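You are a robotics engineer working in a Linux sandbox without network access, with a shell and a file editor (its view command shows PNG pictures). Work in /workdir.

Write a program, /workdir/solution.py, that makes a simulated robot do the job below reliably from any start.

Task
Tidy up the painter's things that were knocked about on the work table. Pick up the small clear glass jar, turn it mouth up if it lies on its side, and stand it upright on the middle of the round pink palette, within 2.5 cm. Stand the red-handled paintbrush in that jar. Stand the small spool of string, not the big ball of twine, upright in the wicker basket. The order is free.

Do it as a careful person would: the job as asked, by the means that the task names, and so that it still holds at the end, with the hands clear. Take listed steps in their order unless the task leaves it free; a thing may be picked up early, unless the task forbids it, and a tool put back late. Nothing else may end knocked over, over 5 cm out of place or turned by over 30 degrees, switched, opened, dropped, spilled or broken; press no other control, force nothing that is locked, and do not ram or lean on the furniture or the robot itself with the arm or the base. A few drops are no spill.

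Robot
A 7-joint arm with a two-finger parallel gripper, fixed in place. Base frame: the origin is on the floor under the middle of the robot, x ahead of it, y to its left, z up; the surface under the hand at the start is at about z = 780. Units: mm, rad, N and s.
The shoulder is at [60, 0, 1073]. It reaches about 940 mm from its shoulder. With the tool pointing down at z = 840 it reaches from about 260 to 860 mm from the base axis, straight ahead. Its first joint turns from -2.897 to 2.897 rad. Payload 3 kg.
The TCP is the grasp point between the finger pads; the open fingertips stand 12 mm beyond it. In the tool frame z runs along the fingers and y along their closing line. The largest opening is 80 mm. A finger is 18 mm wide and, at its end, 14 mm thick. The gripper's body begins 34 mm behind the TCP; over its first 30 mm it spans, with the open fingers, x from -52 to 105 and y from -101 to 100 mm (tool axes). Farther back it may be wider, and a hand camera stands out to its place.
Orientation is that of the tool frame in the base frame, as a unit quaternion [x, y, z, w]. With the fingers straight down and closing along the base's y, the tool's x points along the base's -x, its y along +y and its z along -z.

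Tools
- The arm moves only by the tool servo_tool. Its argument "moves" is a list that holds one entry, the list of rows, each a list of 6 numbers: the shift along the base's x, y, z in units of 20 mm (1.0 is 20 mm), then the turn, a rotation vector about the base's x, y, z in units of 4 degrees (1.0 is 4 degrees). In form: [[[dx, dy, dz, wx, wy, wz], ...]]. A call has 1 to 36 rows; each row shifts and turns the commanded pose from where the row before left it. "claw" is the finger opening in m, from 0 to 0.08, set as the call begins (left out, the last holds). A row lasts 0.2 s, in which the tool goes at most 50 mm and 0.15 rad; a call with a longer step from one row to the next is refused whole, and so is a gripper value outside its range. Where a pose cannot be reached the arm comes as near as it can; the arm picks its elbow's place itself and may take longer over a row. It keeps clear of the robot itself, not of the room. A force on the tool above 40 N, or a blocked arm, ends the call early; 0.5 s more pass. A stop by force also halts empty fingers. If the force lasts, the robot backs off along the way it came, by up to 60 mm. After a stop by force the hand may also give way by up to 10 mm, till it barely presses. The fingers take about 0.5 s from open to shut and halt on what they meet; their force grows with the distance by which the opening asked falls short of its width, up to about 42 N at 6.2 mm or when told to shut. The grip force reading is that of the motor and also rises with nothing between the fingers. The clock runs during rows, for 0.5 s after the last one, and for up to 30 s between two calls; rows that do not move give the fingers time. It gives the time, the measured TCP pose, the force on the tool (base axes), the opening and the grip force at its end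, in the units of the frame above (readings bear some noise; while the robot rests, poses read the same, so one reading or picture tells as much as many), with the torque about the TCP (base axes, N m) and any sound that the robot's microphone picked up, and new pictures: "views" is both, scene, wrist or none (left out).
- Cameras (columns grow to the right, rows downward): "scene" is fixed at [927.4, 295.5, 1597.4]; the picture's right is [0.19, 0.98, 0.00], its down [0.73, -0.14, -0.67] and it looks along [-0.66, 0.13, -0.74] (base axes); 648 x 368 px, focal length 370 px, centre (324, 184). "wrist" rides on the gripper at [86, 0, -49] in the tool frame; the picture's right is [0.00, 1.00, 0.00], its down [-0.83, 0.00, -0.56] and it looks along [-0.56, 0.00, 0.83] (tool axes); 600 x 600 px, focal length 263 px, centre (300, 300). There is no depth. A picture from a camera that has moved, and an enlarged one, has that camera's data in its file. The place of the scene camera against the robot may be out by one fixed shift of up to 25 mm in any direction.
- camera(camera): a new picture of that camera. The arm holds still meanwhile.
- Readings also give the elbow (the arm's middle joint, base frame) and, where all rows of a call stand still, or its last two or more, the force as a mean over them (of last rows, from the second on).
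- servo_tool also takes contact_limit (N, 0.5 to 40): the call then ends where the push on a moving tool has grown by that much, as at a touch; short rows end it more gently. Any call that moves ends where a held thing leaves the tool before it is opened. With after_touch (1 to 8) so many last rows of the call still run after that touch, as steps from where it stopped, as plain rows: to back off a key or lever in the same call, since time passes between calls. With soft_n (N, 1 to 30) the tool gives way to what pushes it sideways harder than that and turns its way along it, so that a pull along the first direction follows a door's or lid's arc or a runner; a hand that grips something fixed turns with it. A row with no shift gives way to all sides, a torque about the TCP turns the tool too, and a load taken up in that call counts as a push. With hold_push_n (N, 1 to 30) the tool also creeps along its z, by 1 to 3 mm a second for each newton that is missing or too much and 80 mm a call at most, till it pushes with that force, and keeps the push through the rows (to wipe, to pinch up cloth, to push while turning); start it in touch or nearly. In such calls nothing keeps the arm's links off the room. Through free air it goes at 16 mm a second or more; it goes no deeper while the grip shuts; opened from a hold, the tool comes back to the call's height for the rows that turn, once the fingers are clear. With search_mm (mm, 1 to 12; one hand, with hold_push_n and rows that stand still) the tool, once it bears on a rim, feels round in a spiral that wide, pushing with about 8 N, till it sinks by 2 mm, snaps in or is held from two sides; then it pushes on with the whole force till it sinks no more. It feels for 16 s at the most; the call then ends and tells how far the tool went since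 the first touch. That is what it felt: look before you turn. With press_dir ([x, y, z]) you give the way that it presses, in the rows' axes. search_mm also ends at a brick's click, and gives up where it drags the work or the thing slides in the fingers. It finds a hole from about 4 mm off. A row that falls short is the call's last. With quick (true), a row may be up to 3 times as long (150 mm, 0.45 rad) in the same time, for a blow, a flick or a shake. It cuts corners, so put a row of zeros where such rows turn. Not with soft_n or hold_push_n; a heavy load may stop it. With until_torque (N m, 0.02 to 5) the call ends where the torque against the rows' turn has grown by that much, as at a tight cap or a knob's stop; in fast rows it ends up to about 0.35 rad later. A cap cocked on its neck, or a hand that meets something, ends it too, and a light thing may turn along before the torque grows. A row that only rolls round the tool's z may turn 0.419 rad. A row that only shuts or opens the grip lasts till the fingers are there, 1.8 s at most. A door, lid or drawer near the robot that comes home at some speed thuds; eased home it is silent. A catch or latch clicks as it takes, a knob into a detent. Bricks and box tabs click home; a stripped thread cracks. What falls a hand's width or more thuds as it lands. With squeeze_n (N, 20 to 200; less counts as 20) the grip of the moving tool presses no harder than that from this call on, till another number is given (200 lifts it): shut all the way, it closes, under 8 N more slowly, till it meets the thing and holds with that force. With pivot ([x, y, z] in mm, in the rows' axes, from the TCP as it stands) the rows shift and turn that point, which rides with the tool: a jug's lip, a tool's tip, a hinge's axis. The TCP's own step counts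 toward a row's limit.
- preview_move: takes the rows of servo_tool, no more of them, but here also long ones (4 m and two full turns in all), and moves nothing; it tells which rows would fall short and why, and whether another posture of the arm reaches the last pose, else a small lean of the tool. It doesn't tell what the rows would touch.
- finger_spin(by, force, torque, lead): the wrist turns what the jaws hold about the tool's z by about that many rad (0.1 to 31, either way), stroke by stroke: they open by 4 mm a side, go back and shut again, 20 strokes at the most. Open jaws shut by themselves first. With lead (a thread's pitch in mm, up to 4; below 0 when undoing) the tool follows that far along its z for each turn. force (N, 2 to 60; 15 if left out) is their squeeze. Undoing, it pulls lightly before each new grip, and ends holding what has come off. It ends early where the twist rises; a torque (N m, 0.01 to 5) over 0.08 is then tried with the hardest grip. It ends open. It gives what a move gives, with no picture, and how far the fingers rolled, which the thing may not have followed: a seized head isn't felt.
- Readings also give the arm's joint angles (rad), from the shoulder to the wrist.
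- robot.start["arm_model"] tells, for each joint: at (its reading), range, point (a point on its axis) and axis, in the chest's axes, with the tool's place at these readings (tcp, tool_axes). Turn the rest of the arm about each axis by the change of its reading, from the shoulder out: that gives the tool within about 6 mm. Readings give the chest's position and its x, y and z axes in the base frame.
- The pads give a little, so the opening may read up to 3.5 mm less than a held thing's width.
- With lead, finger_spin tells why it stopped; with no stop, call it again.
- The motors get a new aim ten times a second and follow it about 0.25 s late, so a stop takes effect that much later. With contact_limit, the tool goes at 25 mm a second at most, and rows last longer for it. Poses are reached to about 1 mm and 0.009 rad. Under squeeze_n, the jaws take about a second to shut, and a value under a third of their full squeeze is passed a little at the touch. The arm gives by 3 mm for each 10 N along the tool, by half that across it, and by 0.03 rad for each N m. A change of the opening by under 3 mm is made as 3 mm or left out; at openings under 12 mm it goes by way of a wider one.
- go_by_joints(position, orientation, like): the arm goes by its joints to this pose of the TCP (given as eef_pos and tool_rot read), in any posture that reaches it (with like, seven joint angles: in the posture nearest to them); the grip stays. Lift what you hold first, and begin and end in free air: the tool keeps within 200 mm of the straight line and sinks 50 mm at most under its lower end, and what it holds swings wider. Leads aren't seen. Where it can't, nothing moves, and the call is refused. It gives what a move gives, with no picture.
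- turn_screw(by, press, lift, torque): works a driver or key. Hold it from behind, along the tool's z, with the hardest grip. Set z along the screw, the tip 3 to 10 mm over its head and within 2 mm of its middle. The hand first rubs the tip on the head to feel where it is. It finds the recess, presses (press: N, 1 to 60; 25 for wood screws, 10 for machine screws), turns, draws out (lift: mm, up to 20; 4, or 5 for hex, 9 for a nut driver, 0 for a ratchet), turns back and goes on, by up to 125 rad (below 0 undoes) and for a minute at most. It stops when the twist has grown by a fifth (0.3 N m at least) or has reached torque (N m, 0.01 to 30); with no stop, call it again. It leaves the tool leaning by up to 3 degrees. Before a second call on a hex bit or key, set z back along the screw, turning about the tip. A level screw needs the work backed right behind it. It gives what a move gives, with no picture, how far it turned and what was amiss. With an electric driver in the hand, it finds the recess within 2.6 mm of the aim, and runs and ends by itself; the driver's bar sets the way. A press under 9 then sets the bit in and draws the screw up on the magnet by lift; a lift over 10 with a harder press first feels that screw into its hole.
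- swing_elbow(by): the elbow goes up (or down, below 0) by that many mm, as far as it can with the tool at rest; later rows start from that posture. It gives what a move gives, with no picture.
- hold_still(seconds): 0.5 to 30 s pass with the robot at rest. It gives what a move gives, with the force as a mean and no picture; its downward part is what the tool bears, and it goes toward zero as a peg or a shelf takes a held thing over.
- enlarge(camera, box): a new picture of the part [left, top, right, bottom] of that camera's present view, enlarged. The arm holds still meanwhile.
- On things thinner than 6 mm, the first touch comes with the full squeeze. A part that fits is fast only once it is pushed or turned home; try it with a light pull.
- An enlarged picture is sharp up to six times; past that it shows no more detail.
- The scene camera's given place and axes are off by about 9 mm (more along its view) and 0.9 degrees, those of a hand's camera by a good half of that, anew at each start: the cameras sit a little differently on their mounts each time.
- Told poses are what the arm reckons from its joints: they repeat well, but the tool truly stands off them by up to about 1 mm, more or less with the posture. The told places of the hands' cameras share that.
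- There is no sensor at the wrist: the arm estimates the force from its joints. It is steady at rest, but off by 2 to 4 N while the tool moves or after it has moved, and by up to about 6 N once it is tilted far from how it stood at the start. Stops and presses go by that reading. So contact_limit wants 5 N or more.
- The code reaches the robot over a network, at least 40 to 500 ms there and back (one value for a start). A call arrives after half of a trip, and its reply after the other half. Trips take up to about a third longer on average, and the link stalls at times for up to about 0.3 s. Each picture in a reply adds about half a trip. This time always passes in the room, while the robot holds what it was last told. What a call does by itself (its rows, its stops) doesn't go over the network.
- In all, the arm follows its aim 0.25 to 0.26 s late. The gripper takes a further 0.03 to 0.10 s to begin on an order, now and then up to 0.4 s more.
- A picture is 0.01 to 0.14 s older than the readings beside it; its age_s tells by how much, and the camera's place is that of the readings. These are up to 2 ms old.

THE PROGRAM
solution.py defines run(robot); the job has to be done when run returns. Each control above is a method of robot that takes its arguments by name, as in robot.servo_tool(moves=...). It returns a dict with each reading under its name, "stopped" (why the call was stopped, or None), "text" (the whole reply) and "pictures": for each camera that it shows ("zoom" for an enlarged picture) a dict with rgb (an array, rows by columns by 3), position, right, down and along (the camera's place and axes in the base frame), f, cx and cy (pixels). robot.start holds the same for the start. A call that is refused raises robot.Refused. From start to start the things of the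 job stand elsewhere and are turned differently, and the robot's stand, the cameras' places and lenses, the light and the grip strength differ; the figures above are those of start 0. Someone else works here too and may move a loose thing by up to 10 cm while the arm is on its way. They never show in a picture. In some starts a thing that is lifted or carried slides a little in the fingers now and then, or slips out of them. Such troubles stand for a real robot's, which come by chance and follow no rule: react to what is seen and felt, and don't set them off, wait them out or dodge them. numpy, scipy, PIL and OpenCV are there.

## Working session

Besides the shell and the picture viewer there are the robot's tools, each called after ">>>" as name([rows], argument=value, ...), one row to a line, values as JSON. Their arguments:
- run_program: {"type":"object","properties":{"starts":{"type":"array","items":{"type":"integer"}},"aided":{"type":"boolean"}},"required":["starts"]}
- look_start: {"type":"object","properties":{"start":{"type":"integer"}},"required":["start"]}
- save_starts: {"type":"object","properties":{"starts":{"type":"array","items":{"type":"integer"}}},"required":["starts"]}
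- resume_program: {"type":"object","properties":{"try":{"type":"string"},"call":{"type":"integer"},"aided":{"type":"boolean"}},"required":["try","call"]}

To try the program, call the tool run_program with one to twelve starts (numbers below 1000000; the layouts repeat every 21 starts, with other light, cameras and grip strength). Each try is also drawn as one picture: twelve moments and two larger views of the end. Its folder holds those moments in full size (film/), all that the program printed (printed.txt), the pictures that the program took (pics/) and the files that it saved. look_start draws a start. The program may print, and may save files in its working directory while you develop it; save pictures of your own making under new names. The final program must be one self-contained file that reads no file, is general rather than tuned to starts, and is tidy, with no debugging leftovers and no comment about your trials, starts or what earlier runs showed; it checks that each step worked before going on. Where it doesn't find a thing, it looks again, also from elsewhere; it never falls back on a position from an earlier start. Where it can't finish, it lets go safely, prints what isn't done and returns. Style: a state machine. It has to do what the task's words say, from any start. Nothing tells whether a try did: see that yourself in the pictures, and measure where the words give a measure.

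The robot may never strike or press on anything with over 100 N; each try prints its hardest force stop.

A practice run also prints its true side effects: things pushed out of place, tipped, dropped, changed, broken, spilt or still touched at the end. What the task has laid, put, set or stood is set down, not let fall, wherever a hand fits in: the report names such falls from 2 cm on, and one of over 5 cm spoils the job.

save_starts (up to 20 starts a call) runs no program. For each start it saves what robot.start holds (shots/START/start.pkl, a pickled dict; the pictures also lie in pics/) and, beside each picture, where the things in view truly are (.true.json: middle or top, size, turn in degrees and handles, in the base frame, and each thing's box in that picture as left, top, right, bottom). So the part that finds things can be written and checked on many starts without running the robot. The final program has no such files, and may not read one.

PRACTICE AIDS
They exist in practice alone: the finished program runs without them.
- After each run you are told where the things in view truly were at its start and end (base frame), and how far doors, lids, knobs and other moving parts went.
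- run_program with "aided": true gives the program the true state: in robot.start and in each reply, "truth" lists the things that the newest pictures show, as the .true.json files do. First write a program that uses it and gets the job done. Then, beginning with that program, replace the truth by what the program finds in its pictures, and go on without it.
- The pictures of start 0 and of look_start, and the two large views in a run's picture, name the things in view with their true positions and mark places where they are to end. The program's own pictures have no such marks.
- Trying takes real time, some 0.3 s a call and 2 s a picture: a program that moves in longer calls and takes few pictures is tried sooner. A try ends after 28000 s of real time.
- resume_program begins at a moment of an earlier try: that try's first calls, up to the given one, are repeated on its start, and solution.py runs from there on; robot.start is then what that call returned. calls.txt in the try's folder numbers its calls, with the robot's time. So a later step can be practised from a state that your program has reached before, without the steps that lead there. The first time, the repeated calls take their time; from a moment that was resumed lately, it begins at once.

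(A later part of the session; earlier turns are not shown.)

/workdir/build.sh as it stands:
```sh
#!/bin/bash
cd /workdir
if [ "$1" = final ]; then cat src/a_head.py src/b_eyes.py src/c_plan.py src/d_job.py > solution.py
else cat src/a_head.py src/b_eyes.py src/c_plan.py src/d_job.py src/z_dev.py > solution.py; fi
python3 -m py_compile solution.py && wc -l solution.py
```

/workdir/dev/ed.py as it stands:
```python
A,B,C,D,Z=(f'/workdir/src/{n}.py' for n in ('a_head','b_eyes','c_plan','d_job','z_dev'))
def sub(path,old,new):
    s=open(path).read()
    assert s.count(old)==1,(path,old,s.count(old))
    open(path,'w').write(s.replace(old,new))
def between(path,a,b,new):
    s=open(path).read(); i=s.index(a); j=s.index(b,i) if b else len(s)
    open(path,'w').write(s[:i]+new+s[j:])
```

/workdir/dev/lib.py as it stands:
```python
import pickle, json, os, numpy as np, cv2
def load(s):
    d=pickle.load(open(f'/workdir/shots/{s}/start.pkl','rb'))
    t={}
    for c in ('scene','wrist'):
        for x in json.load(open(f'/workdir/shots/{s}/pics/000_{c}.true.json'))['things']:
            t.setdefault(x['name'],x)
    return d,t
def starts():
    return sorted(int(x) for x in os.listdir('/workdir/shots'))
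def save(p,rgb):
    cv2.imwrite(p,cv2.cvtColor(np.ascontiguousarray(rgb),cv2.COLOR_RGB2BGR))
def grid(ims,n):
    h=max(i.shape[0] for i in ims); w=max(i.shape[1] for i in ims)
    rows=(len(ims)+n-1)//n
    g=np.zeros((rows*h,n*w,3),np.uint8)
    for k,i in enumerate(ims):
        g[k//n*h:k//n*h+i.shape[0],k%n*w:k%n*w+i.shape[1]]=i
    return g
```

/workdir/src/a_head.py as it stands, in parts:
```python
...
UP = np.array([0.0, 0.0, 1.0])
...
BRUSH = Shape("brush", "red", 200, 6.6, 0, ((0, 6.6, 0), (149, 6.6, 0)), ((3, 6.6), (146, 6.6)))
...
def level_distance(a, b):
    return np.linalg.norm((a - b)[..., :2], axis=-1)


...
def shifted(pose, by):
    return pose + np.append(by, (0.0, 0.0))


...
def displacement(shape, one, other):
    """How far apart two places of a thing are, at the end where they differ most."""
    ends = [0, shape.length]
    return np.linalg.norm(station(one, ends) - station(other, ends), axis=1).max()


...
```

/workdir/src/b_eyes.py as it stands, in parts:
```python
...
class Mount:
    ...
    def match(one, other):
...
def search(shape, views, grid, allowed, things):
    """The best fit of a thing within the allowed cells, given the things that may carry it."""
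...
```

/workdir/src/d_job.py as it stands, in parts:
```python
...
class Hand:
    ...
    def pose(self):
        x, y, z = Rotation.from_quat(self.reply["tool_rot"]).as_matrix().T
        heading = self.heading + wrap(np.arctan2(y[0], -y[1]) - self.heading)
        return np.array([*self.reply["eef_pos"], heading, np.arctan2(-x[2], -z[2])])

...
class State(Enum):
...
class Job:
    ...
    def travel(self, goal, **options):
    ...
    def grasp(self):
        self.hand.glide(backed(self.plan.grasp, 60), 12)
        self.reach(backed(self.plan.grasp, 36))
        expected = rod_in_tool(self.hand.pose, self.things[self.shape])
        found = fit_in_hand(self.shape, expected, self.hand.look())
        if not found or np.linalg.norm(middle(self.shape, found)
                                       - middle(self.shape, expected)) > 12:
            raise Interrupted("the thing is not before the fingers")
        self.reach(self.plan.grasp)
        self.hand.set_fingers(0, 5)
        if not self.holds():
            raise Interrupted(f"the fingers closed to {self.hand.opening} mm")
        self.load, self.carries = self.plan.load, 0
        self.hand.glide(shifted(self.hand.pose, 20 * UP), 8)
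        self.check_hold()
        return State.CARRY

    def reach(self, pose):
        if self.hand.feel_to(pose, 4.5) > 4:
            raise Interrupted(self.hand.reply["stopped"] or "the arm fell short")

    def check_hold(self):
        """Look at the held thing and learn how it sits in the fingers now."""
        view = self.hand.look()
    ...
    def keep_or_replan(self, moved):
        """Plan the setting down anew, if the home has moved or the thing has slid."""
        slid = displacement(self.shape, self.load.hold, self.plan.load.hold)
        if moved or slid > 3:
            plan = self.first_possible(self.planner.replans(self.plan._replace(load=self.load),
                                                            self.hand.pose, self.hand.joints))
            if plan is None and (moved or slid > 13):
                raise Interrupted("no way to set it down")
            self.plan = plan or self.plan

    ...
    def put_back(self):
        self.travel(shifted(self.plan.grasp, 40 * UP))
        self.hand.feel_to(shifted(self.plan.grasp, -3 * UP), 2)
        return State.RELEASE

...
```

```bash
cd /workdir && python3 - <<'PY'
import glob,re
for d in sorted(glob.glob('runs/01[3-8]*')):
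    try: L=open(d+'/dev.txt').read().split('\n')
    except: continue
    st=None; out=[]; cur=None
    for l in L:
        if re.match(r'[A-Z_]+ #',l):
            st=l.split()[0]
            if st=='GRASP': cur=[l.split()[-1]]; out.append(cur)
            if st=='RELEASE' and cur: cur.append('OK'); cur=None
            if st=='RECOVER' and cur: cur.append('RECOVER')
            if st=='SURVEY': cur=None
            continue
        if cur is None: continue
        m=re.search(r'hold sc ([\d.]+) d=(\d+).* w=([\d.]+)',l)
        if m: cur.append(f'{st[:2]}:d{m[2]}/w{m[3]}')
        m=re.search(r' w=([\d.]+) ff=([\d.]+)',l)
        if m and st=='GRASP' and float(m[2])>20: cur.append(f'w{m[1]}')
        if 'left the' in l and '!!' in l and 'LOST' not in cur[-1]: cur.append('LOST-'+st[:2])
    for c in out:
        ds=[int(x) for x in re.findall(r':d(\d+)',' '.join(c))]
        if 'RECOVER' in c or (ds and max(ds[1:] or [0])>5): print(d[5:],*c)
PY
```

```text
014_start13 jar GR:d3/w79.9 w62.0 GR:d2/w62.0 CA:d3/w62.0 AL:d6/w62.0 OK
014_start13 brush GR:d3/w39.9 w12.5 GR:d3/w12.5 CA:d3/w12.5 AL:d10/w12.5 OK
014_start14 spool GR:d1/w72.1 w44.8 GR:d2/w44.8 CA:d1/w44.8 LOST-SE RECOVER
014_start14 brush RECOVER
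014_start17 spool GR:d1/w72.0 GR:d2/w44.5 LOST-CA RECOVER
014_start17 spool GR:d1/w72.0 GR:d2/w45.4 CA:d2/w45.4 LOST-SE RECOVER
014_start19 spool GR:d1/w72.0 w44.5 GR:d16/w43.9 LOST-CA RECOVER
014_start19 spool GR:d1/w71.6 w44.8 GR:d1/w44.8 LOST-CA RECOVER
014_start19 jar GR:d3/w79.8 w61.8 GR:d2/w61.8 CA:d10/w61.8 AL:d4/w61.8 OK
014_start7 spool RECOVER
014_start7 spool GR:d1/w72.0 w43.9 GR:d14/w43.7 CA:d4/w43.6 LOST-AL RECOVER
014_start7 brush GR:d1/w39.6 w12.4 GR:d5/w12.4 CA:d2/w12.4 AL:d14/w12.4 RECOVER CA:d11/w12.4 AL:d30/w12.2 RECOVER CA:d5/w11.0 RECOVER CA:d1/w11.0 RECOVER CA:d1/w11.0 RECOVER OK
014_start7 brush GR:d1/w40.0 w12.4 GR:d6/w12.4 CA:d2/w12.4 AL:d13/w12.4 OK
015_start40 jar GR:d3/w79.8 w61.5 GR:d4/w61.1 LOST-CA RECOVER
015_start40 jar GR:d4/w80.0 w63.2 GR:d4/w63.2 LOST-CA RECOVER
015_start42 brush GR:d4/w40.0 w12.5 GR:d6/w12.5 CA:d1/w12.5 AL:d1/w12.5 OK
015_start43 brush GR:d2/w39.8 w12.8 GR:d4/w12.8 LOST-CA RECOVER
015_start44 spool RECOVER
015_start44 spool GR:d1/w72.0 w45.0 GR:d2/w45.0 CA:d1/w45.0 LOST-SE RECOVER
015_start44 brush GR:d1/w39.6 w12.6 GR:d3/w12.6 CA:d5/w10.8 AL:d9/w10.8 OK
016_start40 brush GR:d2/w39.9 w12.6 GR:d2/w12.6 CA:d31/w12.2 AL:d0/w12.2 OK
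017_start54 jar GR:d0/w79.9 w61.9 GR:d0/w61.9 LOST-CA RECOVER
017_start54 jar GR:d0/w79.9 w62.9 GR:d21/w59.5 LOST-CA RECOVER
017_start55 spool GR:d1/w72.0 w45.4 GR:d2/w45.4 LOST-CA RECOVER
017_start56 spool GR:d1/w72.0 w44.9 GR:d2/w44.9 LOST-CA RECOVER
017_start56 spool RECOVER
017_start59 spool GR:d1/w72.0 w45.4 GR:d2/w45.4 LOST-CA RECOVER
017_start59 jar GR:d0/w80.0 w61.6 GR:d30/w55.7 LOST-CA RECOVER
018_start48 jar GR:d0/w79.6 w61.8 GR:d0/w61.8 LOST-CA RECOVER
018_start48 jar GR:d0/w80.0 w61.8 GR:d0/w61.4 LOST-CA RECOVER
018_start48 jar GR:d0/w80.0 w62.7 GR:d18/w63.3 CA:d0/w63.3 AL:d0/w63.3 OK
018_start53 spool GR:d1/w72.0 w45.1 GR:d1/w45.1 LOST-CA RECOVER
018_start53 brush GR:d1/w40.0 w12.6 GR:d2/w12.6 LOST-CA RECOVER
018_start60 spool GR:d1/w72.0 w45.4 GR:d1/w45.4 LOST-CA RECOVER
018_start60 spool GR:d1/w71.6 w44.8 GR:d2/w44.8 LOST-CA RECOVER
018_start60 spool GR:d1/w71.8 w44.8 GR:d2/w44.8 LOST-CA RECOVER
018_start61 jar GR:d5/w80.1 w61.9 GR:d0/w61.9 LOST-CA RECOVER
018_start61 brush GR:d5/w39.9 w12.6 GR:d10/w12.6 CA:d5/w12.2 AL:d1/w12.2 OK
018_start61 brush GR:d2/w39.9 w12.9 GR:d3/w12.9 LOST-CA RECOVER
```

```bash
cd /workdir && ls runs/014_start14 && dev/sum.sh 014_start14 014_start17 015_start44 | cut -c1-200 | head -90
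```

```text
calls.txt
dev.txt
film
film.png
log.pkl
pics
printed.txt
solution.py
===== 014_start14
PREP#24 plan cost 6.4 spool home=True g=[55. 480. 841.][390. -17.] s=[738. 483. 847.][394. -17.]
SET_#36 #38 z=878.1 w=0.0 F=[0.6, -0.8, 0.4] stopped in row 8: the held thing left the tool; the commanded pose is now the measured one
SET_#36 !! set_down stopped in row 8: the held thing left the tool; the commanded pose is now the measured one
SURV#41 refit spool 0.11 seen 2.0 [57. 474. 818.] [0. 0. 1.] err [-682.09 -8.9 -6.] tilt0
PREP#57 plan cost 3.2 jar home=True g=[483. 364. 815.][314. -36.] s=[440. 529. 864.][279. 53.]
RELE#71 JOINTS go_by_joints [0.91 -0.28 0.03 2.17 0.01 1.35 -0.01] [323.0, 365.3, 1140.1] None
PREP#91 plan cost 2.0 brush home=True g=[365. 196. 796.][140. -23.] s=[444. 523. 926.][294. 68.]
GRAS#94 hold NONE err [-4.64 -70.46 1.47] tilt0
GRAS#94 !! grasp the thing is not before the fingers
SURV#100 refit brush 0.00 seen 2.9 [343. 214. 787.] [0.76 -0.65 -0.01] err [-4.5 -70.31 1.47] tilt0
PREP#116 plan cost 1.6 brush home=True g=[375. 270. 796.][154. -22.] s=[446. 525. 926.][309. 68.] | tops 190 128 291 289
===== 014_start17
INSP#16 search basket 0.52 seen 2.0 [629. 602. 830.] [0. 0. 1.] err [14.55 1.55] tiltNone
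PREP#24 plan cost 5.4 spool home=True g=[324. 585. 836.][395. -10.] s=[613. 602. 842.][406. -10.]
CARR#34 #35 z=896.0 w=0.0 F=[1.2, 0.5, 0.5] stopped in row 4: the held thing left the tool; the commanded pose is now the measured one
CARR#34 !! carry stopped in row 4: the held thing left the tool; the commanded pose is now the measured one
INSP#46 search basket 0.21 seen 1.7 [648. 588. 830.] [0. 0. 1.] err [34.21 -11.71] tiltNone
PREP#54 plan cost 5.5 spool home=True g=[325. 583. 836.][410. -10.] s=[613. 600. 842.][391. -10.]
SET_#66 #67 z=898.8 w=0.0 F=[0.8, -1.2, 3.0] stopped in row 7: the held thing left the tool; the commanded pose is now the measured one
SET_#66 !! set_down stopped in row 7: the held thing left the tool; the commanded pose is now the measured one
SURV#70 refit spool 0.01 seen 3.8 [327. 584. 818.] [0. 0. 1.] err [-286.96 -15. -6.] tilt0
PREP#86 plan cost 3.2 jar home=True g=[413. 365. 815.][314. -36.] s=[378. 472. 864.][326. 53.]
PREP#119 plan cost 5.0 brush home=True g=[87. 359. 796.][136. -22.] s=[383. 471. 926.][341. 68.]
SURV#140 search jar 0.50 seen 1.6 [-156. 765. 811.] [0.99 -0.13 0.02] err [-531.79 292.46 -23.16] tilt0
SURV#140 refit jar 0.49 seen 4.0 [376. 475. 834.] [0. 0. 1.] err [-0.42 1.8 0.5] tilt0 | tops 193 186 119 291 290
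===== 015_start44
INSP#16 search basket 0.82 seen 1.9 [628. 623. 830.] [0. 0. 1.] err [-0.58 -7.98] tiltNone
PREP#24 plan cost 8.1 spool home=True g=[168. 356. 841.][298. -23.] s=[629. 635. 847.][407. -23.]
GRAS#27 hold NONE err [25.99 -61.48 0.] tilt0
GRAS#27 !! grasp the thing is not before the fingers
SURV#33 refit spool 0.00 seen 2.0 [176. 361. 818.] [0. 0. 1.] err [33.69 -56.57 0.] tilt0
PREP#50 plan cost 7.1 spool home=True g=[142. 420. 841.][363. -17.] s=[629. 628. 847.][407. -17.]
SET_#62 #63 z=921.6 w=0.0 F=[-0.4, 3.6, 1.5] stopped in row 5: the held thing left the tool; the commanded pose is now the measured one
SET_#62 !! set_down stopped in row 5: the held thing left the tool; the commanded pose is now the measured one
SURV#66 refit spool 0.01 seen 2.0 [147. 438. 818.] [0. 0. 1.] err [-478.84 -189.55 -6.] tilt0
PREP#82 plan cost 5.3 jar home=True g=[450. 398. 814.][316. -51.] s=[380. 320. 861.][300. 38.]
PREP#115 plan cost 0.7 brush home=True g=[143. 507. 795.][236. -15.] s=[382. 315. 924.][300. 75.]
ALIG#128 hold sc 0.93 d=9 [118. -0. 55.] 72.7 w=10.8 at [385. 311. 1039.] err [-1.14 2.41 2.96] tilt93 mine2 | tops 198 121 299 299 260
```

```bash
cd /workdir && for r in 014_start14 014_start17 015_start44; do echo == $r; cat runs/$r/printed.txt; done; grep -n "servo_tool" runs/015_start44/calls.txt | sed -n 28,40p | cut -c1-220; ls /workdir /workdir/runs | head -40
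```

```text
== 014_start14
set_down was interrupted: stopped in row 8: the held thing left the tool; the commanded pose is now the measured one
grasp was interrupted: the thing is not before the fingers
Done.
== 014_start17
carry was interrupted: stopped in row 4: the held thing left the tool; the commanded pose is now the measured one
set_down was interrupted: stopped in row 7: the held thing left the tool; the commanded pose is now the measured one
Done.
== 015_start44
grasp was interrupted: the thing is not before the fingers
set_down was interrupted: stopped in row 5: the held thing left the tool; the commanded pose is now the measured one
Done.
52:52 119.2 s servo_tool
54:54 120.9 s servo_tool
55:55 122.8 s servo_tool
57:57 125.5 s servo_tool
58:58 127.6 s servo_tool
59:59 129.1 s servo_tool
61:61 135.5 s servo_tool
63:63 137.3 s servo_tool
64:64 139.0 s servo_tool
65:65 140.7 s servo_tool
66:66 147.6 s servo_tool
67:67 150.3 s servo_tool
69:69 153.2 s servo_tool
/workdir:
__pycache__
build.sh
dev
pics
runs
shots
solution.py
src
start0

/workdir/runs:
003_start0
004_start11
004_start15
004_start4
005_start4
006_start11
006_start15
006_start4
007_start0
007_start1
007_start2
007_start3
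007_start4
007_start5
008_start0
008_start10
008_start12
008_start6
008_start7
008_start8
009_start13
009_start14
009_start16
009_start17
009_start6
009_start7
010_start13
```

```bash
cd /workdir && python3 - <<'PY'
exec(open('dev/ed.py').read())
sub(D,'''        self.check_hold()
        return State.CARRY

    def reach(''','''        self.check_hold()
        loose = self.shape is not BRUSH and self.slide() > 12
        return State.PUT_BACK if loose and self.tries[self.shape] < 5 else State.CARRY

    def slide(self):
        """How far the held thing lies from where the plan has it in the fingers."""
        return displacement(self.shape, self.load.hold, self.plan.load.hold)

    def reach(''')
sub(D,'''        slid = displacement(self.shape, self.load.hold, self.plan.load.hold)
        if moved or slid > 3:''','''        if moved or self.slide() > 3:''')
sub(D,'(moved or slid > 13)','(moved or self.slide() > 13)')
sub(D,'''        self.travel(shifted(self.plan.grasp, 40 * UP))
''','''        if level_distance(self.hand.pose[:3], self.plan.grasp[:3]) > 5:
            self.travel(shifted(self.plan.grasp, 40 * UP))
''')
PY
./build.sh; sed -n 60,68p runs/015_start44/calls.txt
```

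```text
1768 solution.py
60 129.3 s camera
61 135.5 s servo_tool
62 135.6 s camera
63 137.3 s servo_tool
64 139.0 s servo_tool
65 140.7 s servo_tool
66 147.6 s servo_tool
67 150.3 s servo_tool
68 150.5 s camera
```

>>> resume_program(try="015_start44", call=65, aided=true)

```text
start 44: the program ran to its end; ended at 308 s after 87 calls; force stops 0; side effects: none; picture: runs/019_start44/film.png
truly, at the start (base frame, mm): brush jar middle [469.0, 378.0, 811.0], turned -140.0 degrees; round palette middle [378.0, 320.0, 786.0], turned -65.0 degrees; string spool middle [168.0, 355.0, 818.0], turned -47.0 degrees; wicker basket top [629.0, 631.0, 786.0], turned -35.0 degrees; wash brush middle [127.0, 482.0, 786.0], turned 56.0 degrees; wash brush jar top [496.0, 350.0, 810.0], turned -140.0 degrees; twine ball middle [549.0, 285.0, 829.0], turned 135.0 degrees
truly, at the end (base frame, mm): brush jar middle [378.0, 321.0, 834.0], turned 136.0 degrees; round palette middle [378.0, 320.0, 786.0], turned -65.0 degrees; string spool middle [626.0, 628.0, 824.0], turned 1.0 degrees; wicker basket top [629.0, 631.0, 786.0], turned -35.0 degrees; wash brush middle [355.0, 334.0, 887.0], turned 151.0 degrees; wash brush jar top [378.0, 321.0, 796.0], turned 136.0 degrees; twine ball middle [549.0, 285.0, 829.0], turned 135.0 degrees
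truly, parts that move: stickered laptop lid turns from 0 (shut) to 135 (open) degrees: 107 at the start, 107 to 107 on the way, 107 at the end
Done.
```

>>> run_program(starts=[63,64,65,66,67,68], aided=true)

```text
start 63: the program ran to its end; ended at 296 s after 142 calls; force stops 0; side effects: none; picture: runs/020_start63/film.png
truly, at the start (base frame, mm): brush jar middle [398.0, 378.0, 811.0], turned -140.0 degrees; round palette middle [308.0, 499.0, 786.0], turned 6.0 degrees; string spool middle [227.0, 614.0, 818.0], turned 28.0 degrees; wicker basket top [594.0, 641.0, 786.0], turned -31.0 degrees; wash brush middle [137.0, 431.0, 786.0], turned -48.0 degrees; wash brush jar top [425.0, 350.0, 810.0], turned -140.0 degrees; twine offcut middle [-31.0, 681.0, 782.0]; card set middle [143.0, 762.0, 819.0], turned 153.0 degrees; card set middle [138.0, 764.0, 816.0], turned 161.0 degrees; card set middle [148.0, 764.0, 822.0], turned 165.0 degrees; card set middle [150.0, 768.0, 825.0], turned 157.0 degrees; card set middle [158.0, 769.0, 828.0], turned 162.0 degrees
truly, at the end (base frame, mm): brush jar middle [307.0, 500.0, 834.0], turned -159.0 degrees; round palette middle [308.0, 499.0, 786.0], turned 7.0 degrees; string spool middle [595.0, 640.0, 824.0], turned 8.0 degrees; wicker basket top [594.0, 641.0, 786.0], turned -31.0 degrees; wash brush middle [306.0, 498.0, 896.0], turned 111.0 degrees; wash brush jar top [307.0, 500.0, 796.0], turned -159.0 degrees; twine ball middle [478.0, 285.0, 829.0], turned 135.0 degrees
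truly, parts that move: stickered laptop lid turns from 0 (shut) to 135 (open) degrees: 107 at the start, 107 to 107 on the way, 107 at the end
Done.

start 64: the program ran to its end; ended at 298 s after 121 calls; force stops 0; side effects: none; picture: runs/020_start64/film.png
truly, at the start (base frame, mm): brush jar middle [434.0, 343.0, 811.0], turned -140.0 degrees; round palette middle [260.0, 446.0, 786.0], turned -103.0 degrees; string spool middle [361.0, 560.0, 818.0], turned -178.0 degrees; wicker basket top [657.0, 633.0, 786.0], turned 75.0 degrees; wash brush middle [291.0, 197.0, 786.0], turned -44.0 degrees; wash brush jar top [461.0, 315.0, 810.0], turned -140.0 degrees; twine ball middle [514.0, 250.0, 829.0], turned 135.0 degrees
truly, at the end (base frame, mm): brush jar middle [259.0, 447.0, 834.0], turned 141.0 degrees; round palette middle [260.0, 446.0, 786.0], turned -103.0 degrees; string spool middle [658.0, 635.0, 824.0], turned -148.0 degrees; wicker basket top [657.0, 633.0, 786.0], turned 75.0 degrees; wash brush middle [260.0, 447.0, 896.0], turned -179.0 degrees; wash brush jar top [259.0, 447.0, 796.0], turned 141.0 degrees; twine offcut middle [5.0, 646.0, 782.0]
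truly, parts that move: stickered laptop lid turns from 0 (shut) to 135 (open) degrees: 107 at the start, 107 to 107 on the way, 107 at the end
Done.

start 65: the program ran to its end; ended at 299 s after 144 calls; force stops 0; side effects: none; picture: runs/020_start65/film.png
truly, at the start (base frame, mm): brush jar middle [469.0, 378.0, 811.0], turned -140.0 degrees; round palette middle [378.0, 320.0, 786.0], turned -65.0 degrees; string spool middle [168.0, 355.0, 818.0], turned -47.0 degrees; wicker basket top [629.0, 631.0, 786.0], turned -35.0 degrees; wash brush middle [127.0, 482.0, 786.0], turned 56.0 degrees; wash brush jar top [496.0, 350.0, 810.0], turned -140.0 degrees
truly, at the end (base frame, mm): brush jar middle [377.0, 321.0, 834.0], turned 153.0 degrees; round palette middle [378.0, 320.0, 786.0], turned -65.0 degrees; string spool middle [630.0, 634.0, 824.0], turned 47.0 degrees; wicker basket top [629.0, 631.0, 786.0], turned -35.0 degrees; wash brush middle [377.0, 321.0, 896.0], turned 154.0 degrees; wash brush jar top [377.0, 321.0, 796.0], turned 153.0 degrees
truly, parts that move: stickered laptop lid turns from 0 (shut) to 135 (open) degrees: 107 at the start, 107 to 107 on the way, 107 at the end
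grasp was interrupted: the thing is not before the fingers
Done.

start 66: the program ran to its end; ended at 490 s after 211 calls; force stops 0; side effects: none; picture: runs/020_start66/film.png
truly, at the start (base frame, mm): brush jar middle [549.0, -64.0, 811.0], turned 175.0 degrees; round palette middle [491.0, 259.0, 786.0], turned 179.0 degrees; string spool middle [329.0, 474.0, 818.0], turned -59.0 degrees; wicker basket top [911.0, -13.0, 786.0], turned 101.0 degrees; wash brush middle [380.0, -7.0, 786.0], turned 175.0 degrees; wash brush jar top [548.0, -103.0, 810.0], turned 175.0 degrees; twine ball middle [540.0, -186.0, 829.0], turned 90.0 degrees
truly, at the end (base frame, mm): brush jar middle [492.0, 258.0, 834.0], turned 108.0 degrees; round palette middle [491.0, 259.0, 786.0], turned 179.0 degrees; string spool middle [912.0, -13.0, 824.0], turned -47.0 degrees; wicker basket top [911.0, -13.0, 786.0], turned 101.0 degrees; wash brush middle [492.0, 258.0, 896.0], turned 113.0 degrees; wash brush jar top [492.0, 258.0, 796.0], turned 108.0 degrees
truly, parts that move: stickered laptop lid turns from 0 (shut) to 135 (open) degrees: 107 at the start, 107 to 107 on the way, 107 at the end
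carry was interrupted: stopped in row 13: the held thing left the tool; the commanded pose is now the measured one
carry was interrupted: stopped in row 5: the held thing left the tool; the commanded pose is now the measured one
Done.

start 67: the program ran to its end; ended at 273 s after 144 calls; force stops 0; side effects: none; picture: runs/020_start67/film.png
truly, at the start (base frame, mm): brush jar middle [481.0, -14.0, 811.0], turned 4.0 degrees; round palette middle [517.0, 239.0, 786.0], turned -16.0 degrees; string spool middle [338.0, 304.0, 818.0], turned -31.0 degrees; wicker basket top [869.0, 56.0, 786.0], turned -20.0 degrees; wash brush middle [423.0, 66.0, 786.0], turned 26.0 degrees; wash brush jar top [481.0, -52.0, 810.0], turned 4.0 degrees; card set middle [605.0, 433.0, 828.0], turned 117.0 degrees; card set middle [599.0, 437.0, 825.0], turned 112.0 degrees; card set middle [595.0, 436.0, 822.0], turned 120.0 degrees; card set middle [590.0, 438.0, 819.0], turned 108.0 degrees; card set middle [588.0, 443.0, 816.0], turned 116.0 degrees; paperback book middle [593.0, 415.0, 797.0], turned 110.0 degrees; twine offcut middle [410.0, 504.0, 782.0]; class timetable middle [643.0, 432.0, 808.0], its own corners [[741.0, 380.0, 791.0], [677.0, 538.0, 789.0], [542.0, 483.0, 814.0], [606.0, 326.0, 814.0]], 100% lying open
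truly, at the end (base frame, mm): brush jar middle [518.0, 240.0, 834.0], turned 87.0 degrees; round palette middle [517.0, 239.0, 786.0], turned -16.0 degrees; string spool middle [872.0, 56.0, 824.0], turned 46.0 degrees; wicker basket top [869.0, 56.0, 786.0], turned -20.0 degrees; wash brush middle [519.0, 239.0, 896.0], turned -5.0 degrees; wash brush jar top [518.0, 240.0, 796.0], turned 87.0 degrees; twine ball middle [490.0, -136.0, 829.0], turned 90.0 degrees
truly, parts that move: stickered laptop lid turns from 0 (shut) to 135 (open) degrees: 107 at the start, 107 to 107 on the way, 107 at the end
grasp was interrupted: the thing is not before the fingers
Done.

start 68: the program ran to its end; ended at 499 s after 213 calls; force stops 0; side effects: twine spool tipped; wash brush jar was dropped, not set down; brush jar was let fall 8 cm into its place; picture: runs/020_start68/film.png
truly, at the start (base frame, mm): brush jar middle [378.0, -398.0, 811.0], turned 130.0 degrees; round palette middle [523.0, -223.0, 786.0], turned -2.0 degrees; string spool middle [595.0, 133.0, 818.0], turned 155.0 degrees; wicker basket top [668.0, -565.0, 786.0], turned -121.0 degrees; wash brush middle [445.0, -300.0, 786.0], turned -46.0 degrees; wash brush jar top [350.0, -425.0, 810.0], turned 130.0 degrees
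truly, at the end (base frame, mm): brush jar middle [458.0, -437.0, 811.0], turned 124.0 degrees; round palette middle [523.0, -223.0, 786.0], turned -2.0 degrees; string spool middle [696.0, -518.0, 809.0], turned 151.0 degrees; wicker basket top [668.0, -565.0, 786.0], turned -121.0 degrees; wash brush middle [445.0, -300.0, 786.0], turned -46.0 degrees; wash brush jar top [426.0, -457.0, 810.0], turned 124.0 degrees; wicker basket middle [668.0, -565.0, 830.0], turned -121.0 degrees; twine ball middle [285.0, -478.0, 829.0], turned 45.0 degrees; stickered laptop lid middle [343.0, -866.0, 876.0], turned to 107.0 degrees (shut 0.0, open 135.0)
truly, parts that move: stickered laptop lid turns from 0 (shut) to 135 (open) degrees: 107 at the start, 107 to 107 on the way, 107 at the end
carry was interrupted: stopped in row 6: the held thing left the tool; the commanded pose is now the measured one
set_down was interrupted: stopped in row 1: the held thing left the tool; the commanded pose is now the measured one
carry was interrupted: stopped in row 7: the held thing left the tool; the commanded pose is now the measured one
Not done: the spool does not stand in the basket; the jar does not stand on the middle of the palette; the brush does not stand in the jar
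```

```bash
cd /workdir && dev/sum.sh 020_start68 020_start66 | cut -c1-220
```

```text
===== 020_start68
PREP#24 plan cost 6.5 spool home=True g=[596. 132. 841.][283. -17.] s=[667. -569. 847.][301. -17.]
CARR#34 #35 z=891.2 w=0.0 F=[0.5, -0.5, -2.2] stopped in row 6: the held thing left the tool; the commanded pose is now the measured one
CARR#34 !! carry stopped in row 6: the held thing left the tool; the commanded pose is now the measured one
SURV#38 refit spool 0.04 seen 2.1 [583. 108. 818.] [0. 0. 1.] err [-21.07 16.91 0.] tilt0
PREP#54 plan cost 6.4 spool home=True g=[605. 91. 841.][279. -17.] s=[668. -567. 847.][286. -17.]
CARR#64 hold NONE err [-8.5 -19.87 114.44] tilt27
SET_#66 #67 z=965.7 w=0.0 F=[1.2, -0.1, -1.4] stopped in row 1: the held thing left the tool; the commanded pose is now the measured one
SET_#66 !! set_down stopped in row 1: the held thing left the tool; the commanded pose is now the measured one
SURV#70 refit spool 0.00 seen 2.5 [617. 83. 818.] [0. 0. 1.] err [-78.69 601.16 9.] tilt90
INSP#78 search basket 0.41 seen 1.7 [657. -552. 830.] [0. 0. 1.] err [-10.92 12.7] tiltNone
PREP#86 no plan
PREP#86 no plan
PREP#94 plan cost 2.9 jar home=True g=[398. -379. 814.][224. -44.] s=[521. -226. 862.][229. 45.]
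CARR#104 #105 z=922.2 w=0.0 F=[1.4, -0.7, -2.3] stopped in row 7: the held thing left the tool; the commanded pose is now the measured one
CARR#104 !! carry stopped in row 7: the held thing left the tool; the commanded pose is now the measured one
RECO#105 JOINTS go_by_joints [-0.98 -0.28 0.15 2.17 0.04 1.34 -0.04] [369.3, -327.2, 1139.8] None
SURV#109 refit jar -0.02 seen 3.2 [390. -397. 811.] [0.47 0.88 0.02] err [-67.7 39.63 -0.16] tilt89
PREP#125 no plan
PREP#125 no plan
PREP#133 no plan
PREP#133 no plan
INSP#133 search basket 0.28 seen 1.7 [703. -561. 830.] [0. 0. 1.] err [35.21 3.59] tiltNone
PREP#141 no plan
PREP#141 no plan
INSP#141 search basket 0.60 seen 1.6 [659. -577. 830.] [0. 0. 1.] err [-8.59 -11.64] tiltNone
PREP#149 no plan
PREP#149 no plan
INSP#149 search basket 0.25 seen 1.7 [655. -542. 830.] [0. 0. 1.] err [-13.14 23.02] tiltNone
PREP#157 no plan
PREP#157 no plan
PREP#165 no plan
PREP#165 no plan
PREP#173 no plan
PREP#173 no plan
PREP#181 no plan
PREP#181 no plan
INSP#181 search basket 0.25 seen 1.7 [699. -546. 830.] [0. 0. 1.] err [31.13 18.68] tiltNone
PREP#189 no plan
PREP#189 no plan
PREP#197 no plan
PREP#197 no plan
PREP#205 no plan
PREP#205 no plan
PREP#213 no plan
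PREP#213 no plan | tops 189 190 144
===== 020_start66
PREP#24 plan cost 7.2 spool home=True g=[328. 474. 841.][345. -23.] s=[912. -14. 847.][343. -23.]
CARR#34 #35 z=929.1 w=0.0 F=[-1.3, 1.5, -0.1] stopped in row 13: the held thing left the tool; the commanded pose is now the measured one
CARR#34 !! carry stopped in row 13: the held thing left the tool; the commanded pose is now the measured one
SURV#38 refit spool -0.01 seen 3.0 [320. 488. 818.] [0. 0. 1.] err [-159.56 112.94 0.] tilt0
PREP#54 plan cost 7.0 spool home=True g=[479. 375. 841.][356. -17.] s=[910. -11. 847.][358. -17.]
GRAS#57 hold sc 0.91 d=18 [-24. -1. 76.] -17.0 w=44.6 at [479. 375. 861.] err [-0.6 0.68 -1.11] tilt0 mine0
PREP#84 plan cost 7.2 spool home=True g=[478. 376. 836.][341. -23.] s=[911. -12. 842.][343. -23.]
CARR#94 #95 z=893.9 w=0.0 F=[-2.0, 0.3, -0.4] stopped in row 5: the held thing left the tool; the commanded pose is now the measured one
CARR#94 !! carry stopped in row 5: the held thing left the tool; the commanded pose is now the measured one
SURV#98 refit spool 0.06 seen 4.0 [490. 372. 818.] [0. 0. 1.] err [-11.36 26.41 0.] tilt0
PREP#114 plan cost 2.8 jar home=True g=[549. -35. 814.][269. -44.] s=[491. 257. 862.][271. 45.]
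PREP#147 plan cost 16.4 brush home=True g=[380. -7. 794.][175. -0.] s=[495. 252. 894.][122. -90.]
PREP#182 plan cost 10.9 spool home=True g=[500. 346. 851.][308. -30.] s=[912. -12. 857.][328. -30.] | tops 190 184 159 309 309 231 198
```

View /workdir/runs/020_start68/film.png

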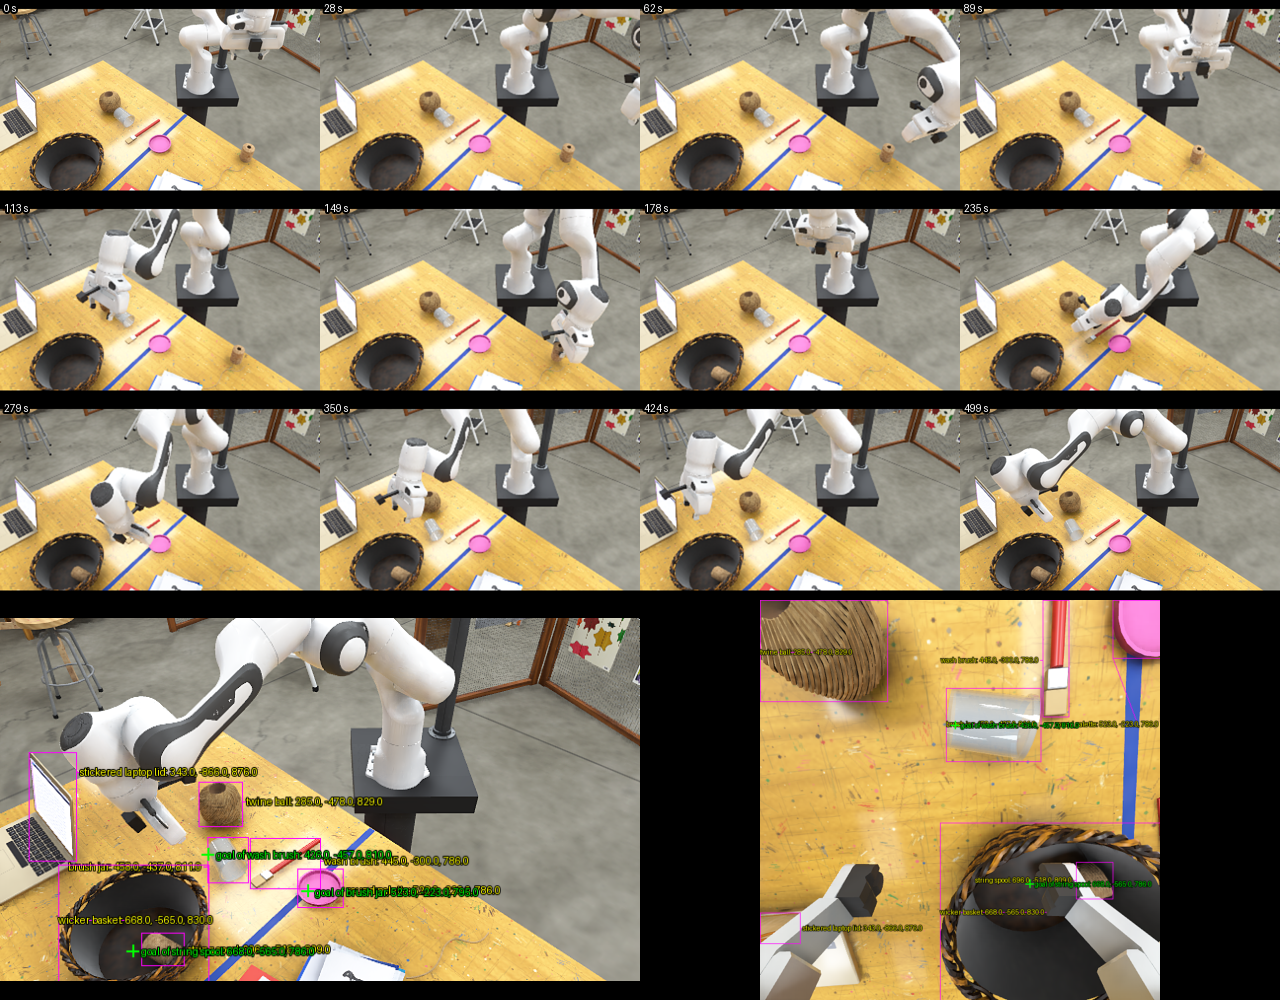

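```bash
cd /workdir && cat dev/rp.py && sed -n '/^CARRY #64/,/^PREPARE #133/p' runs/020_start68/dev.txt | cut -c1-200 | head -90
```

```text
"""offline helpers: load a run's log and rebuild its views"""
import sys,time,glob; sys.path.insert(0,'/workdir/dev')
from lib import *
exec(''.join(open(f'/workdir/src/{n}.py').read() for n in ('a_head','b_eyes','c_plan','d_job')))
np.set_printoptions(precision=2,suppress=True,linewidth=200)
NAME={'jar':'brush jar','spool':'string spool','brush':'wash brush','palette':'round palette','basket':'wicker basket'}
def runlog(name):
    return pickle.load(open(glob.glob(f'/workdir/runs/{name}*/log.pkl')[0],'rb'))
def views_of(L,only=None):
    m=Mount(); V={}; last=None; table=(230,190,95)
    for k,(n,a,r) in enumerate(L):
        if isinstance(r,str) or n=='preview_move': continue
        last={**(last or {}),**r}
        if n in('start','camera') and 'wrist' in r['pictures']:
            if only is not None and k not in only and len(m.views)>=m.ENOUGH_VIEWS: continue
            v=View(last,m.error,table); table=v.table; m.learn(v); v.truth={t['name']:t for t in r.get('truth') or []}; V[k]=v
    for v in V.values(): v.remount(m.error)
    return V
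def crop(v,img,c,half,S=200):
    uv=v.project(np.array(c,float)); half=half*v.f/((np.array(c)-v.eye)@v.axes[:,2]); k=S/(2*half)
    M=np.array([[k,0,-(uv[0]-.5-half)*k],[0,k,-(uv[1]-.5-half)*k]])
    return cv2.warpAffine(img,M,(S,S),flags=cv2.INTER_LINEAR)
def drawn(v,shape,rod,img=None,col=(0,0,255)):
    im=(v.rgb if img is None else img).copy()
    for p in v.project(outline(shape,rod,v.eye)[0]):
        if 0<=p[0]<600 and 0<=p[1]<600: im[int(p[1]),int(p[0])]=col
    return im
def grey(m): return np.dstack([np.clip(m*255,0,255).astype(np.uint8)]*3)
def true_things(vs):
    T={}
    for v in vs: T.update(v.truth)
    things={}
    for sh in (PALETTE,BASKET,SPOOL,JAR,BRUSH):
        t=T[NAME[sh.name]]; c=np.array(t.get('centre',t.get('top')),float); g=floor_grid(c,300,4.); things[sh]=search(sh,vs,g,level_distance(g,c)<120,things).rod
    return things,T
def room_image(room,k=3):
    h=((room.clutter<0)*np.arange(1,33)*8).max(2); im=cv2.applyColorMap(np.clip(h,0,255).astype(np.uint8),cv2.COLORMAP_TURBO)[...,::-1].copy(); im[(h==0)&(room.inland[...,0]>0)]=255
    im=cv2.resize(im,None,fx=k,fy=k,interpolation=0)
    for sh,r in room.things.items():
        p=(middle(sh,r)-room.origin)/8*k; cv2.circle(im,(int(p[1]),int(p[0])),int(sh.radius/8*k),(255,0,255),1)
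    return im
def pose_of(r,shoulder):
    x,y,z=Rotation.from_quat(r['tool_rot']).as_matrix().T; q=r['joint angles']
    h=bearing(np.array(r['eef_pos'])-shoulder)+np.pi-q[6]
    return np.array([*r['eef_pos'],h+wrap(np.arctan2(y[0],-y[1])-h),np.arctan2(-x[2],-z[2])])
import re
def spans_of(name):
    d=glob.glob(f'/workdir/runs/{name}*')[0]; L=runlog(name); s=0; spans=[]
    for n,k in re.findall(r'^(SURVEY|PREPARE) #(\d+)',open(d+'/dev.txt').read(),re.M):
        if n=='SURVEY': s=int(k)
        else: spans.append([i for i in range(s,int(k)+1) if L[i][0]=='camera'])
    return L,spans
def scene_at(name,i):
    L,spans=spans_of(name); sp=spans[i]; V=views_of(L[:sp[-1]+1],sp); vs=[V[k] for k in sp]; things,T=true_things(vs)
    arm=Arm(L[0][2]); centre=arm.shoulder+500*level(bearing(things[PALETTE].foot-arm.shoulder)); r=L[sp[-1]-1][2]
    return vs,things,arm,centre,pose_of(r,arm.shoulder),np.array(r['joint angles'])
def room_pic(room,vs,k=2):
    im=room_image(room,k)
    for v in vs:
        p=(v.eye-room.origin)/8*k; cv2.circle(im,(int(p[1]),int(p[0])),2,(0,0,0),-1)
    return im
def cached_scene(name,i,fix=None):
    import os; f=f'/tmp/c_{name}_{i}.pkl'
    if not os.path.exists(f):
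        vs,things,arm,centre,pose,J=scene_at(name,i)
        if fix: fix(vs,things)
        pickle.dump((Room(vs,centre,things).__dict__,runlog(name)[0][2],pose,J),open(f,'wb'))
    d,st,pose,J=pickle.load(open(f,'rb')); room=Room.__new__(Room); room.__dict__=d
    room.things={next(s for s in SHAPES if s.name==k.name):v for k,v in room.things.items()}
    return Planner(Arm(st),room),pose,J
def show_plans(P,shape,pose,J,n=4):
    for home in (True,False):
        t=time.time()
        for p,path in itertools.islice(P.plans(shape,home,pose,J),n): print(p.cost.round(1),p.grasp[:3].round(),np.degrees(p.grasp[3:]).round(),p.setting[:3].round(),np.degrees(p.setting[3:]).round(),path[:,2].max().round(),path_marks(path)[-1].round())
        print('home',home,f'{time.time()-t:.1f}s')
CARRY #64 t=148.7 spool
   carry top 190
   hold NONE err [ -8.5 -19.87 114.44] tilt27
   refit basket 0.82 seen 0.7 [ 670. -569.  830.] [0. 0. 1.] err [ 1.82 -3.84] tiltNone
SET_DOWN #66 t=156.5 spool
   #67 t=158.3 z=965.7 w=0.0 ff=27.9 F=[1.2, -0.1, -1.4] q=[-0.51  0.98 -0.4   0.95  0.2   0.99 -2.64] stopped in row 1: the held thing left the tool; the commanded pose is now the measured one
   !! glide stopped in row 1: the held thing left the tool; the commanded pose is now the measured one
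   !! set_down stopped in row 1: the held thing left the tool; the commanded pose is now the measured one
RECOVER #67 t=158.3 spool
   #68 t=160.2 z=965.7 w=71.9 ff=0.1 F=[1.0, -0.1, -1.7] q=[-0.51  0.98 -0.4   0.95  0.2   0.99 -2.64] 
SURVEY #70 t=168.3 spool
   search palette 0.97 seen 4.0 [ 524. -224.  786.] [0. 0. 1.] err [ 0.53 -1.47 0. ] tilt0
   refit palette 0.97 seen 4.0 [ 524. -224.  786.] [0. 0. 1.] err [ 0.53 -1.47 0. ] tilt0
   search basket 0.96 seen 2.2 [ 666. -564.  830.] [0. 0. 1.] err [-1.62 0.85] tiltNone
   refit basket 0.96 seen 2.2 [ 666. -564.  830.] [0. 0. 1.] err [-1.6  0.86] tiltNone
   search spool 0.80 seen 1.8 [ 695. -520.  810.] [0.45 0.89 0.04] err [-1.26 -1.94 1.36] tilt90
   refit spool 0.00 seen 2.5 [617.  83. 818.] [0. 0. 1.] err [-78.69 601.16  9. ] tilt90
   search jar 0.86 seen 3.1 [ 378. -399.  811.] [0.72 0.69 0.02] err [ 0.04 -0.62 -0.16] tilt89
   refit jar 0.86 seen 3.1 [ 378. -399.  811.] [0.72 0.69 0.02] err [ 0.04 -0.61 -0.16] tilt89
   search brush 0.98 seen 3.8 [ 446. -301.  787.] [ 0.7  -0.72  0.01] err [ 1.28 -0.88 1.16] tilt0
   refit brush 0.98 seen 3.8 [ 446. -301.  787.] [ 0.7  -0.72  0.01] err [ 1.28 -0.88 1.16] tilt0
CHOOSE #78 t=180.9 spool
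INSPECT #78 t=180.9 spool
   refit basket 0.91 seen 1.6 [ 669. -565.  830.] [0. 0. 1.] err [0.7 0.26] tiltNone
   search basket 0.41 seen 1.7 [ 657. -552.  830.] [0. 0. 1.] err [-10.92 12.7 ] tiltNone
   refit spool 0.98 seen 2.0 [ 695. -519.  810.] [0.48 0.88 0.03] err [-1.1 -1.22 1.13] tilt90
   search spool 0.98 seen 2.0 [ 695. -519.  810.] [0.48 0.88 0.03] err [-1.09 -1.22 1.08] tilt90
PREPARE #86 t=197.5 spool
   no plan
   no plan
CHOOSE #86 t=197.5 spool
INSPECT #86 t=197.5 jar
   refit palette 1.00 seen 2.0 [ 523. -224.  786.] [0. 0. 1.] err [ 0.3 -1.16 0. ] tilt0
   search palette 1.00 seen 2.0 [ 523. -224.  786.] [0. 0. 1.] err [ 0.3 -1.16 0. ] tilt0
   refit jar 0.87 seen 2.0 [ 378. -398.  811.] [0.72 0.7  0.02] err [ 0.4  0.15 -0.15] tilt89
   search jar 0.87 seen 2.0 [ 378. -398.  811.] [0.72 0.7  0.02] err [ 0.39 0.15 -0.15] tilt89
PREPARE #94 t=217.0 jar
   plan cost 2.9 jar home=True g=[ 398. -379.  814.][224. -44.] s=[ 521. -226.  862.][229.  45.] hold=[47.7 -0.  51.7]
APPROACH #95 t=217.0 jar
   refit jar 0.73 seen 1.0 [ 378. -399.  811.] [0.7  0.71 0.02] err [-0.4 -0.64 -0.15] tilt89
GRASP #97 t=227.0 jar
   #99 t=231.4 z=840.5 w=80.1 ff=0.0 F=[0.4, -0.4, -0.7] q=[ 0.53  0.87 -1.09  2.28  0.04  0.67 -1.3 ] 
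   hold sc 0.87 d=0 [47. -1. 88.] 45.0 w=80.1 at [ 415. -362.  840.] err [-0.5 -0.54 -0.15] tilt89 mine89
   #101 t=234.8 z=814.1 w=80.1 ff=0.1 F=[-0.5, 0.0, -2.0] q=[ 0.45  0.91 -1.04  2.29  0.05  0.58 -1.3 ] 
   #102 t=236.9 z=814.8 w=61.6 ff=37.0 F=[-0.3, 0.5, -0.6] q=[ 0.46  0.92 -1.04  2.29  0.07  0.58 -1.31] 
   hold sc 0.87 d=0 [48. -0. 52.] 45.0 w=61.6 at [ 397. -379.  834.] err [ 0.17 0.66 -0.63] tilt89 mine89
CARRY #104 t=238.7 jar
   carry top 144
   #105 t=241.6 z=922.2 w=0.0 ff=28.6 F=[1.4, -0.7, -2.3] q=[ 0.66  0.67 -1.32  2.33  0.02  0.74 -1.42] stopped in row 7: the held thing left the tool; the commanded pose is now the measured one
   !! glide stopped in row 7: the held thing left the tool; the commanded pose is now the measured one
   !! carry stopped in row 7: the held thing left the tool; the commanded pose is now the measured one
RECOVER #105 t=241.6 jar
   #106 t=243.5 z=922.4 w=79.9 ff=0.2 F=[0.5, -0.5, -2.5] q=[ 0.66  0.67 -1.32  2.33  0.02  0.73 -1.42] 
   JOINTS go_by_joints [-0.98 -0.28  0.15  2.17  0.04  1.34 -0.04] [369.3, -327.2, 1139.8] None
SURVEY #109 t=255.3 jar
   search palette 0.96 seen 4.0 [ 523. -225.  786.] [0. 0. 1.] err [ 0.46 -1.75 0. ] tilt0
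   refit palette 0.96 seen 4.0 [ 523. -225.  786.] [0. 0. 1.] err [ 0.46 -1.75 0. ] tilt0
   search basket 0.96 seen 2.2 [ 667. -564.  830.] [0. 0. 1.] err [-1.3  0.71] tiltNone
   refit basket 0.96 seen 2.2 [ 667. -564.  830.] [0. 0. 1.] err [-1.29 0.72] tiltNone
   search spool 0.78 seen 1.8 [ 694. -520.  811.] [0.45 0.89 0.04] err [-1.55 -2.11 1.68] tilt90
   refit spool 0.78 seen 1.8 [ 695. -520.  811.] [0.46 0.89 0.04] err [-1.5 -2.09 1.62] tilt90
   search jar 0.79 seen 3.0 [ 460. -437.  811.] [0.84 0.54 0.02] err [ 1.56 0.11 -0.16] tilt89
   refit jar -0.02 seen 3.2 [ 390. -397.  811.] [0.47 0.88 0.02] err [-67.7  39.63 -0.16] tilt89
   search brush 0.99 seen 3.8 [ 446. -301.  787.] [ 0.7  -0.72  0.  ] err [ 1.19 -1.03 0.9 ] tilt0
   refit brush 0.99 seen 3.8 [ 446. -301.  787.] [ 0.7  -0.72  0.  ] err [ 1.19 -1.03 0.9 ] tilt0
CHOOSE #117 t=268.4 jar
INSPECT #117 t=268.4 jar
   refit palette 1.00 seen 2.0 [ 524. -225.  786.] [0. 0. 1.] err [ 0.59 -1.51 0. ] tilt0
   search palette 1.00 seen 2.0 [ 524. -225.  786.] [0. 0. 1.] err [ 0.59 -1.51 0. ] tilt0
   refit jar 0.91 seen 2.0 [ 459. -437.  811.] [0.83 0.56 0.02] err [ 1.11 0.45 -0.15] tilt89
   search jar 0.91 seen 2.0 [ 459. -437.  811.] [0.83 0.56 0.02] err [ 1.11 0.45 -0.15] tilt89
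PREPARE #125 t=284.3 jar
   no plan
   no plan
CHOOSE #125 t=284.3 jar
INSPECT #125 t=284.3 jar
   refit palette 1.00 seen 2.0 [ 524. -224.  786.] [0. 0. 1.] err [ 0.85 -1.24 0. ] tilt0
   search palette 1.00 seen 2.0 [ 524. -224.  786.] [0. 0. 1.] err [ 0.85 -1.24 0. ] tilt0
   refit jar 0.87 seen 2.0 [ 459. -437.  811.] [0.84 0.55 0.02] err [ 1.19 -0.22 -0.15] tilt89
   search jar 0.87 seen 2.0 [ 459. -437.  811.] [0.84 0.55 0.02] err [ 1.19 -0.22 -0.15] tilt89
PREPARE #133 t=299.7 jar
```

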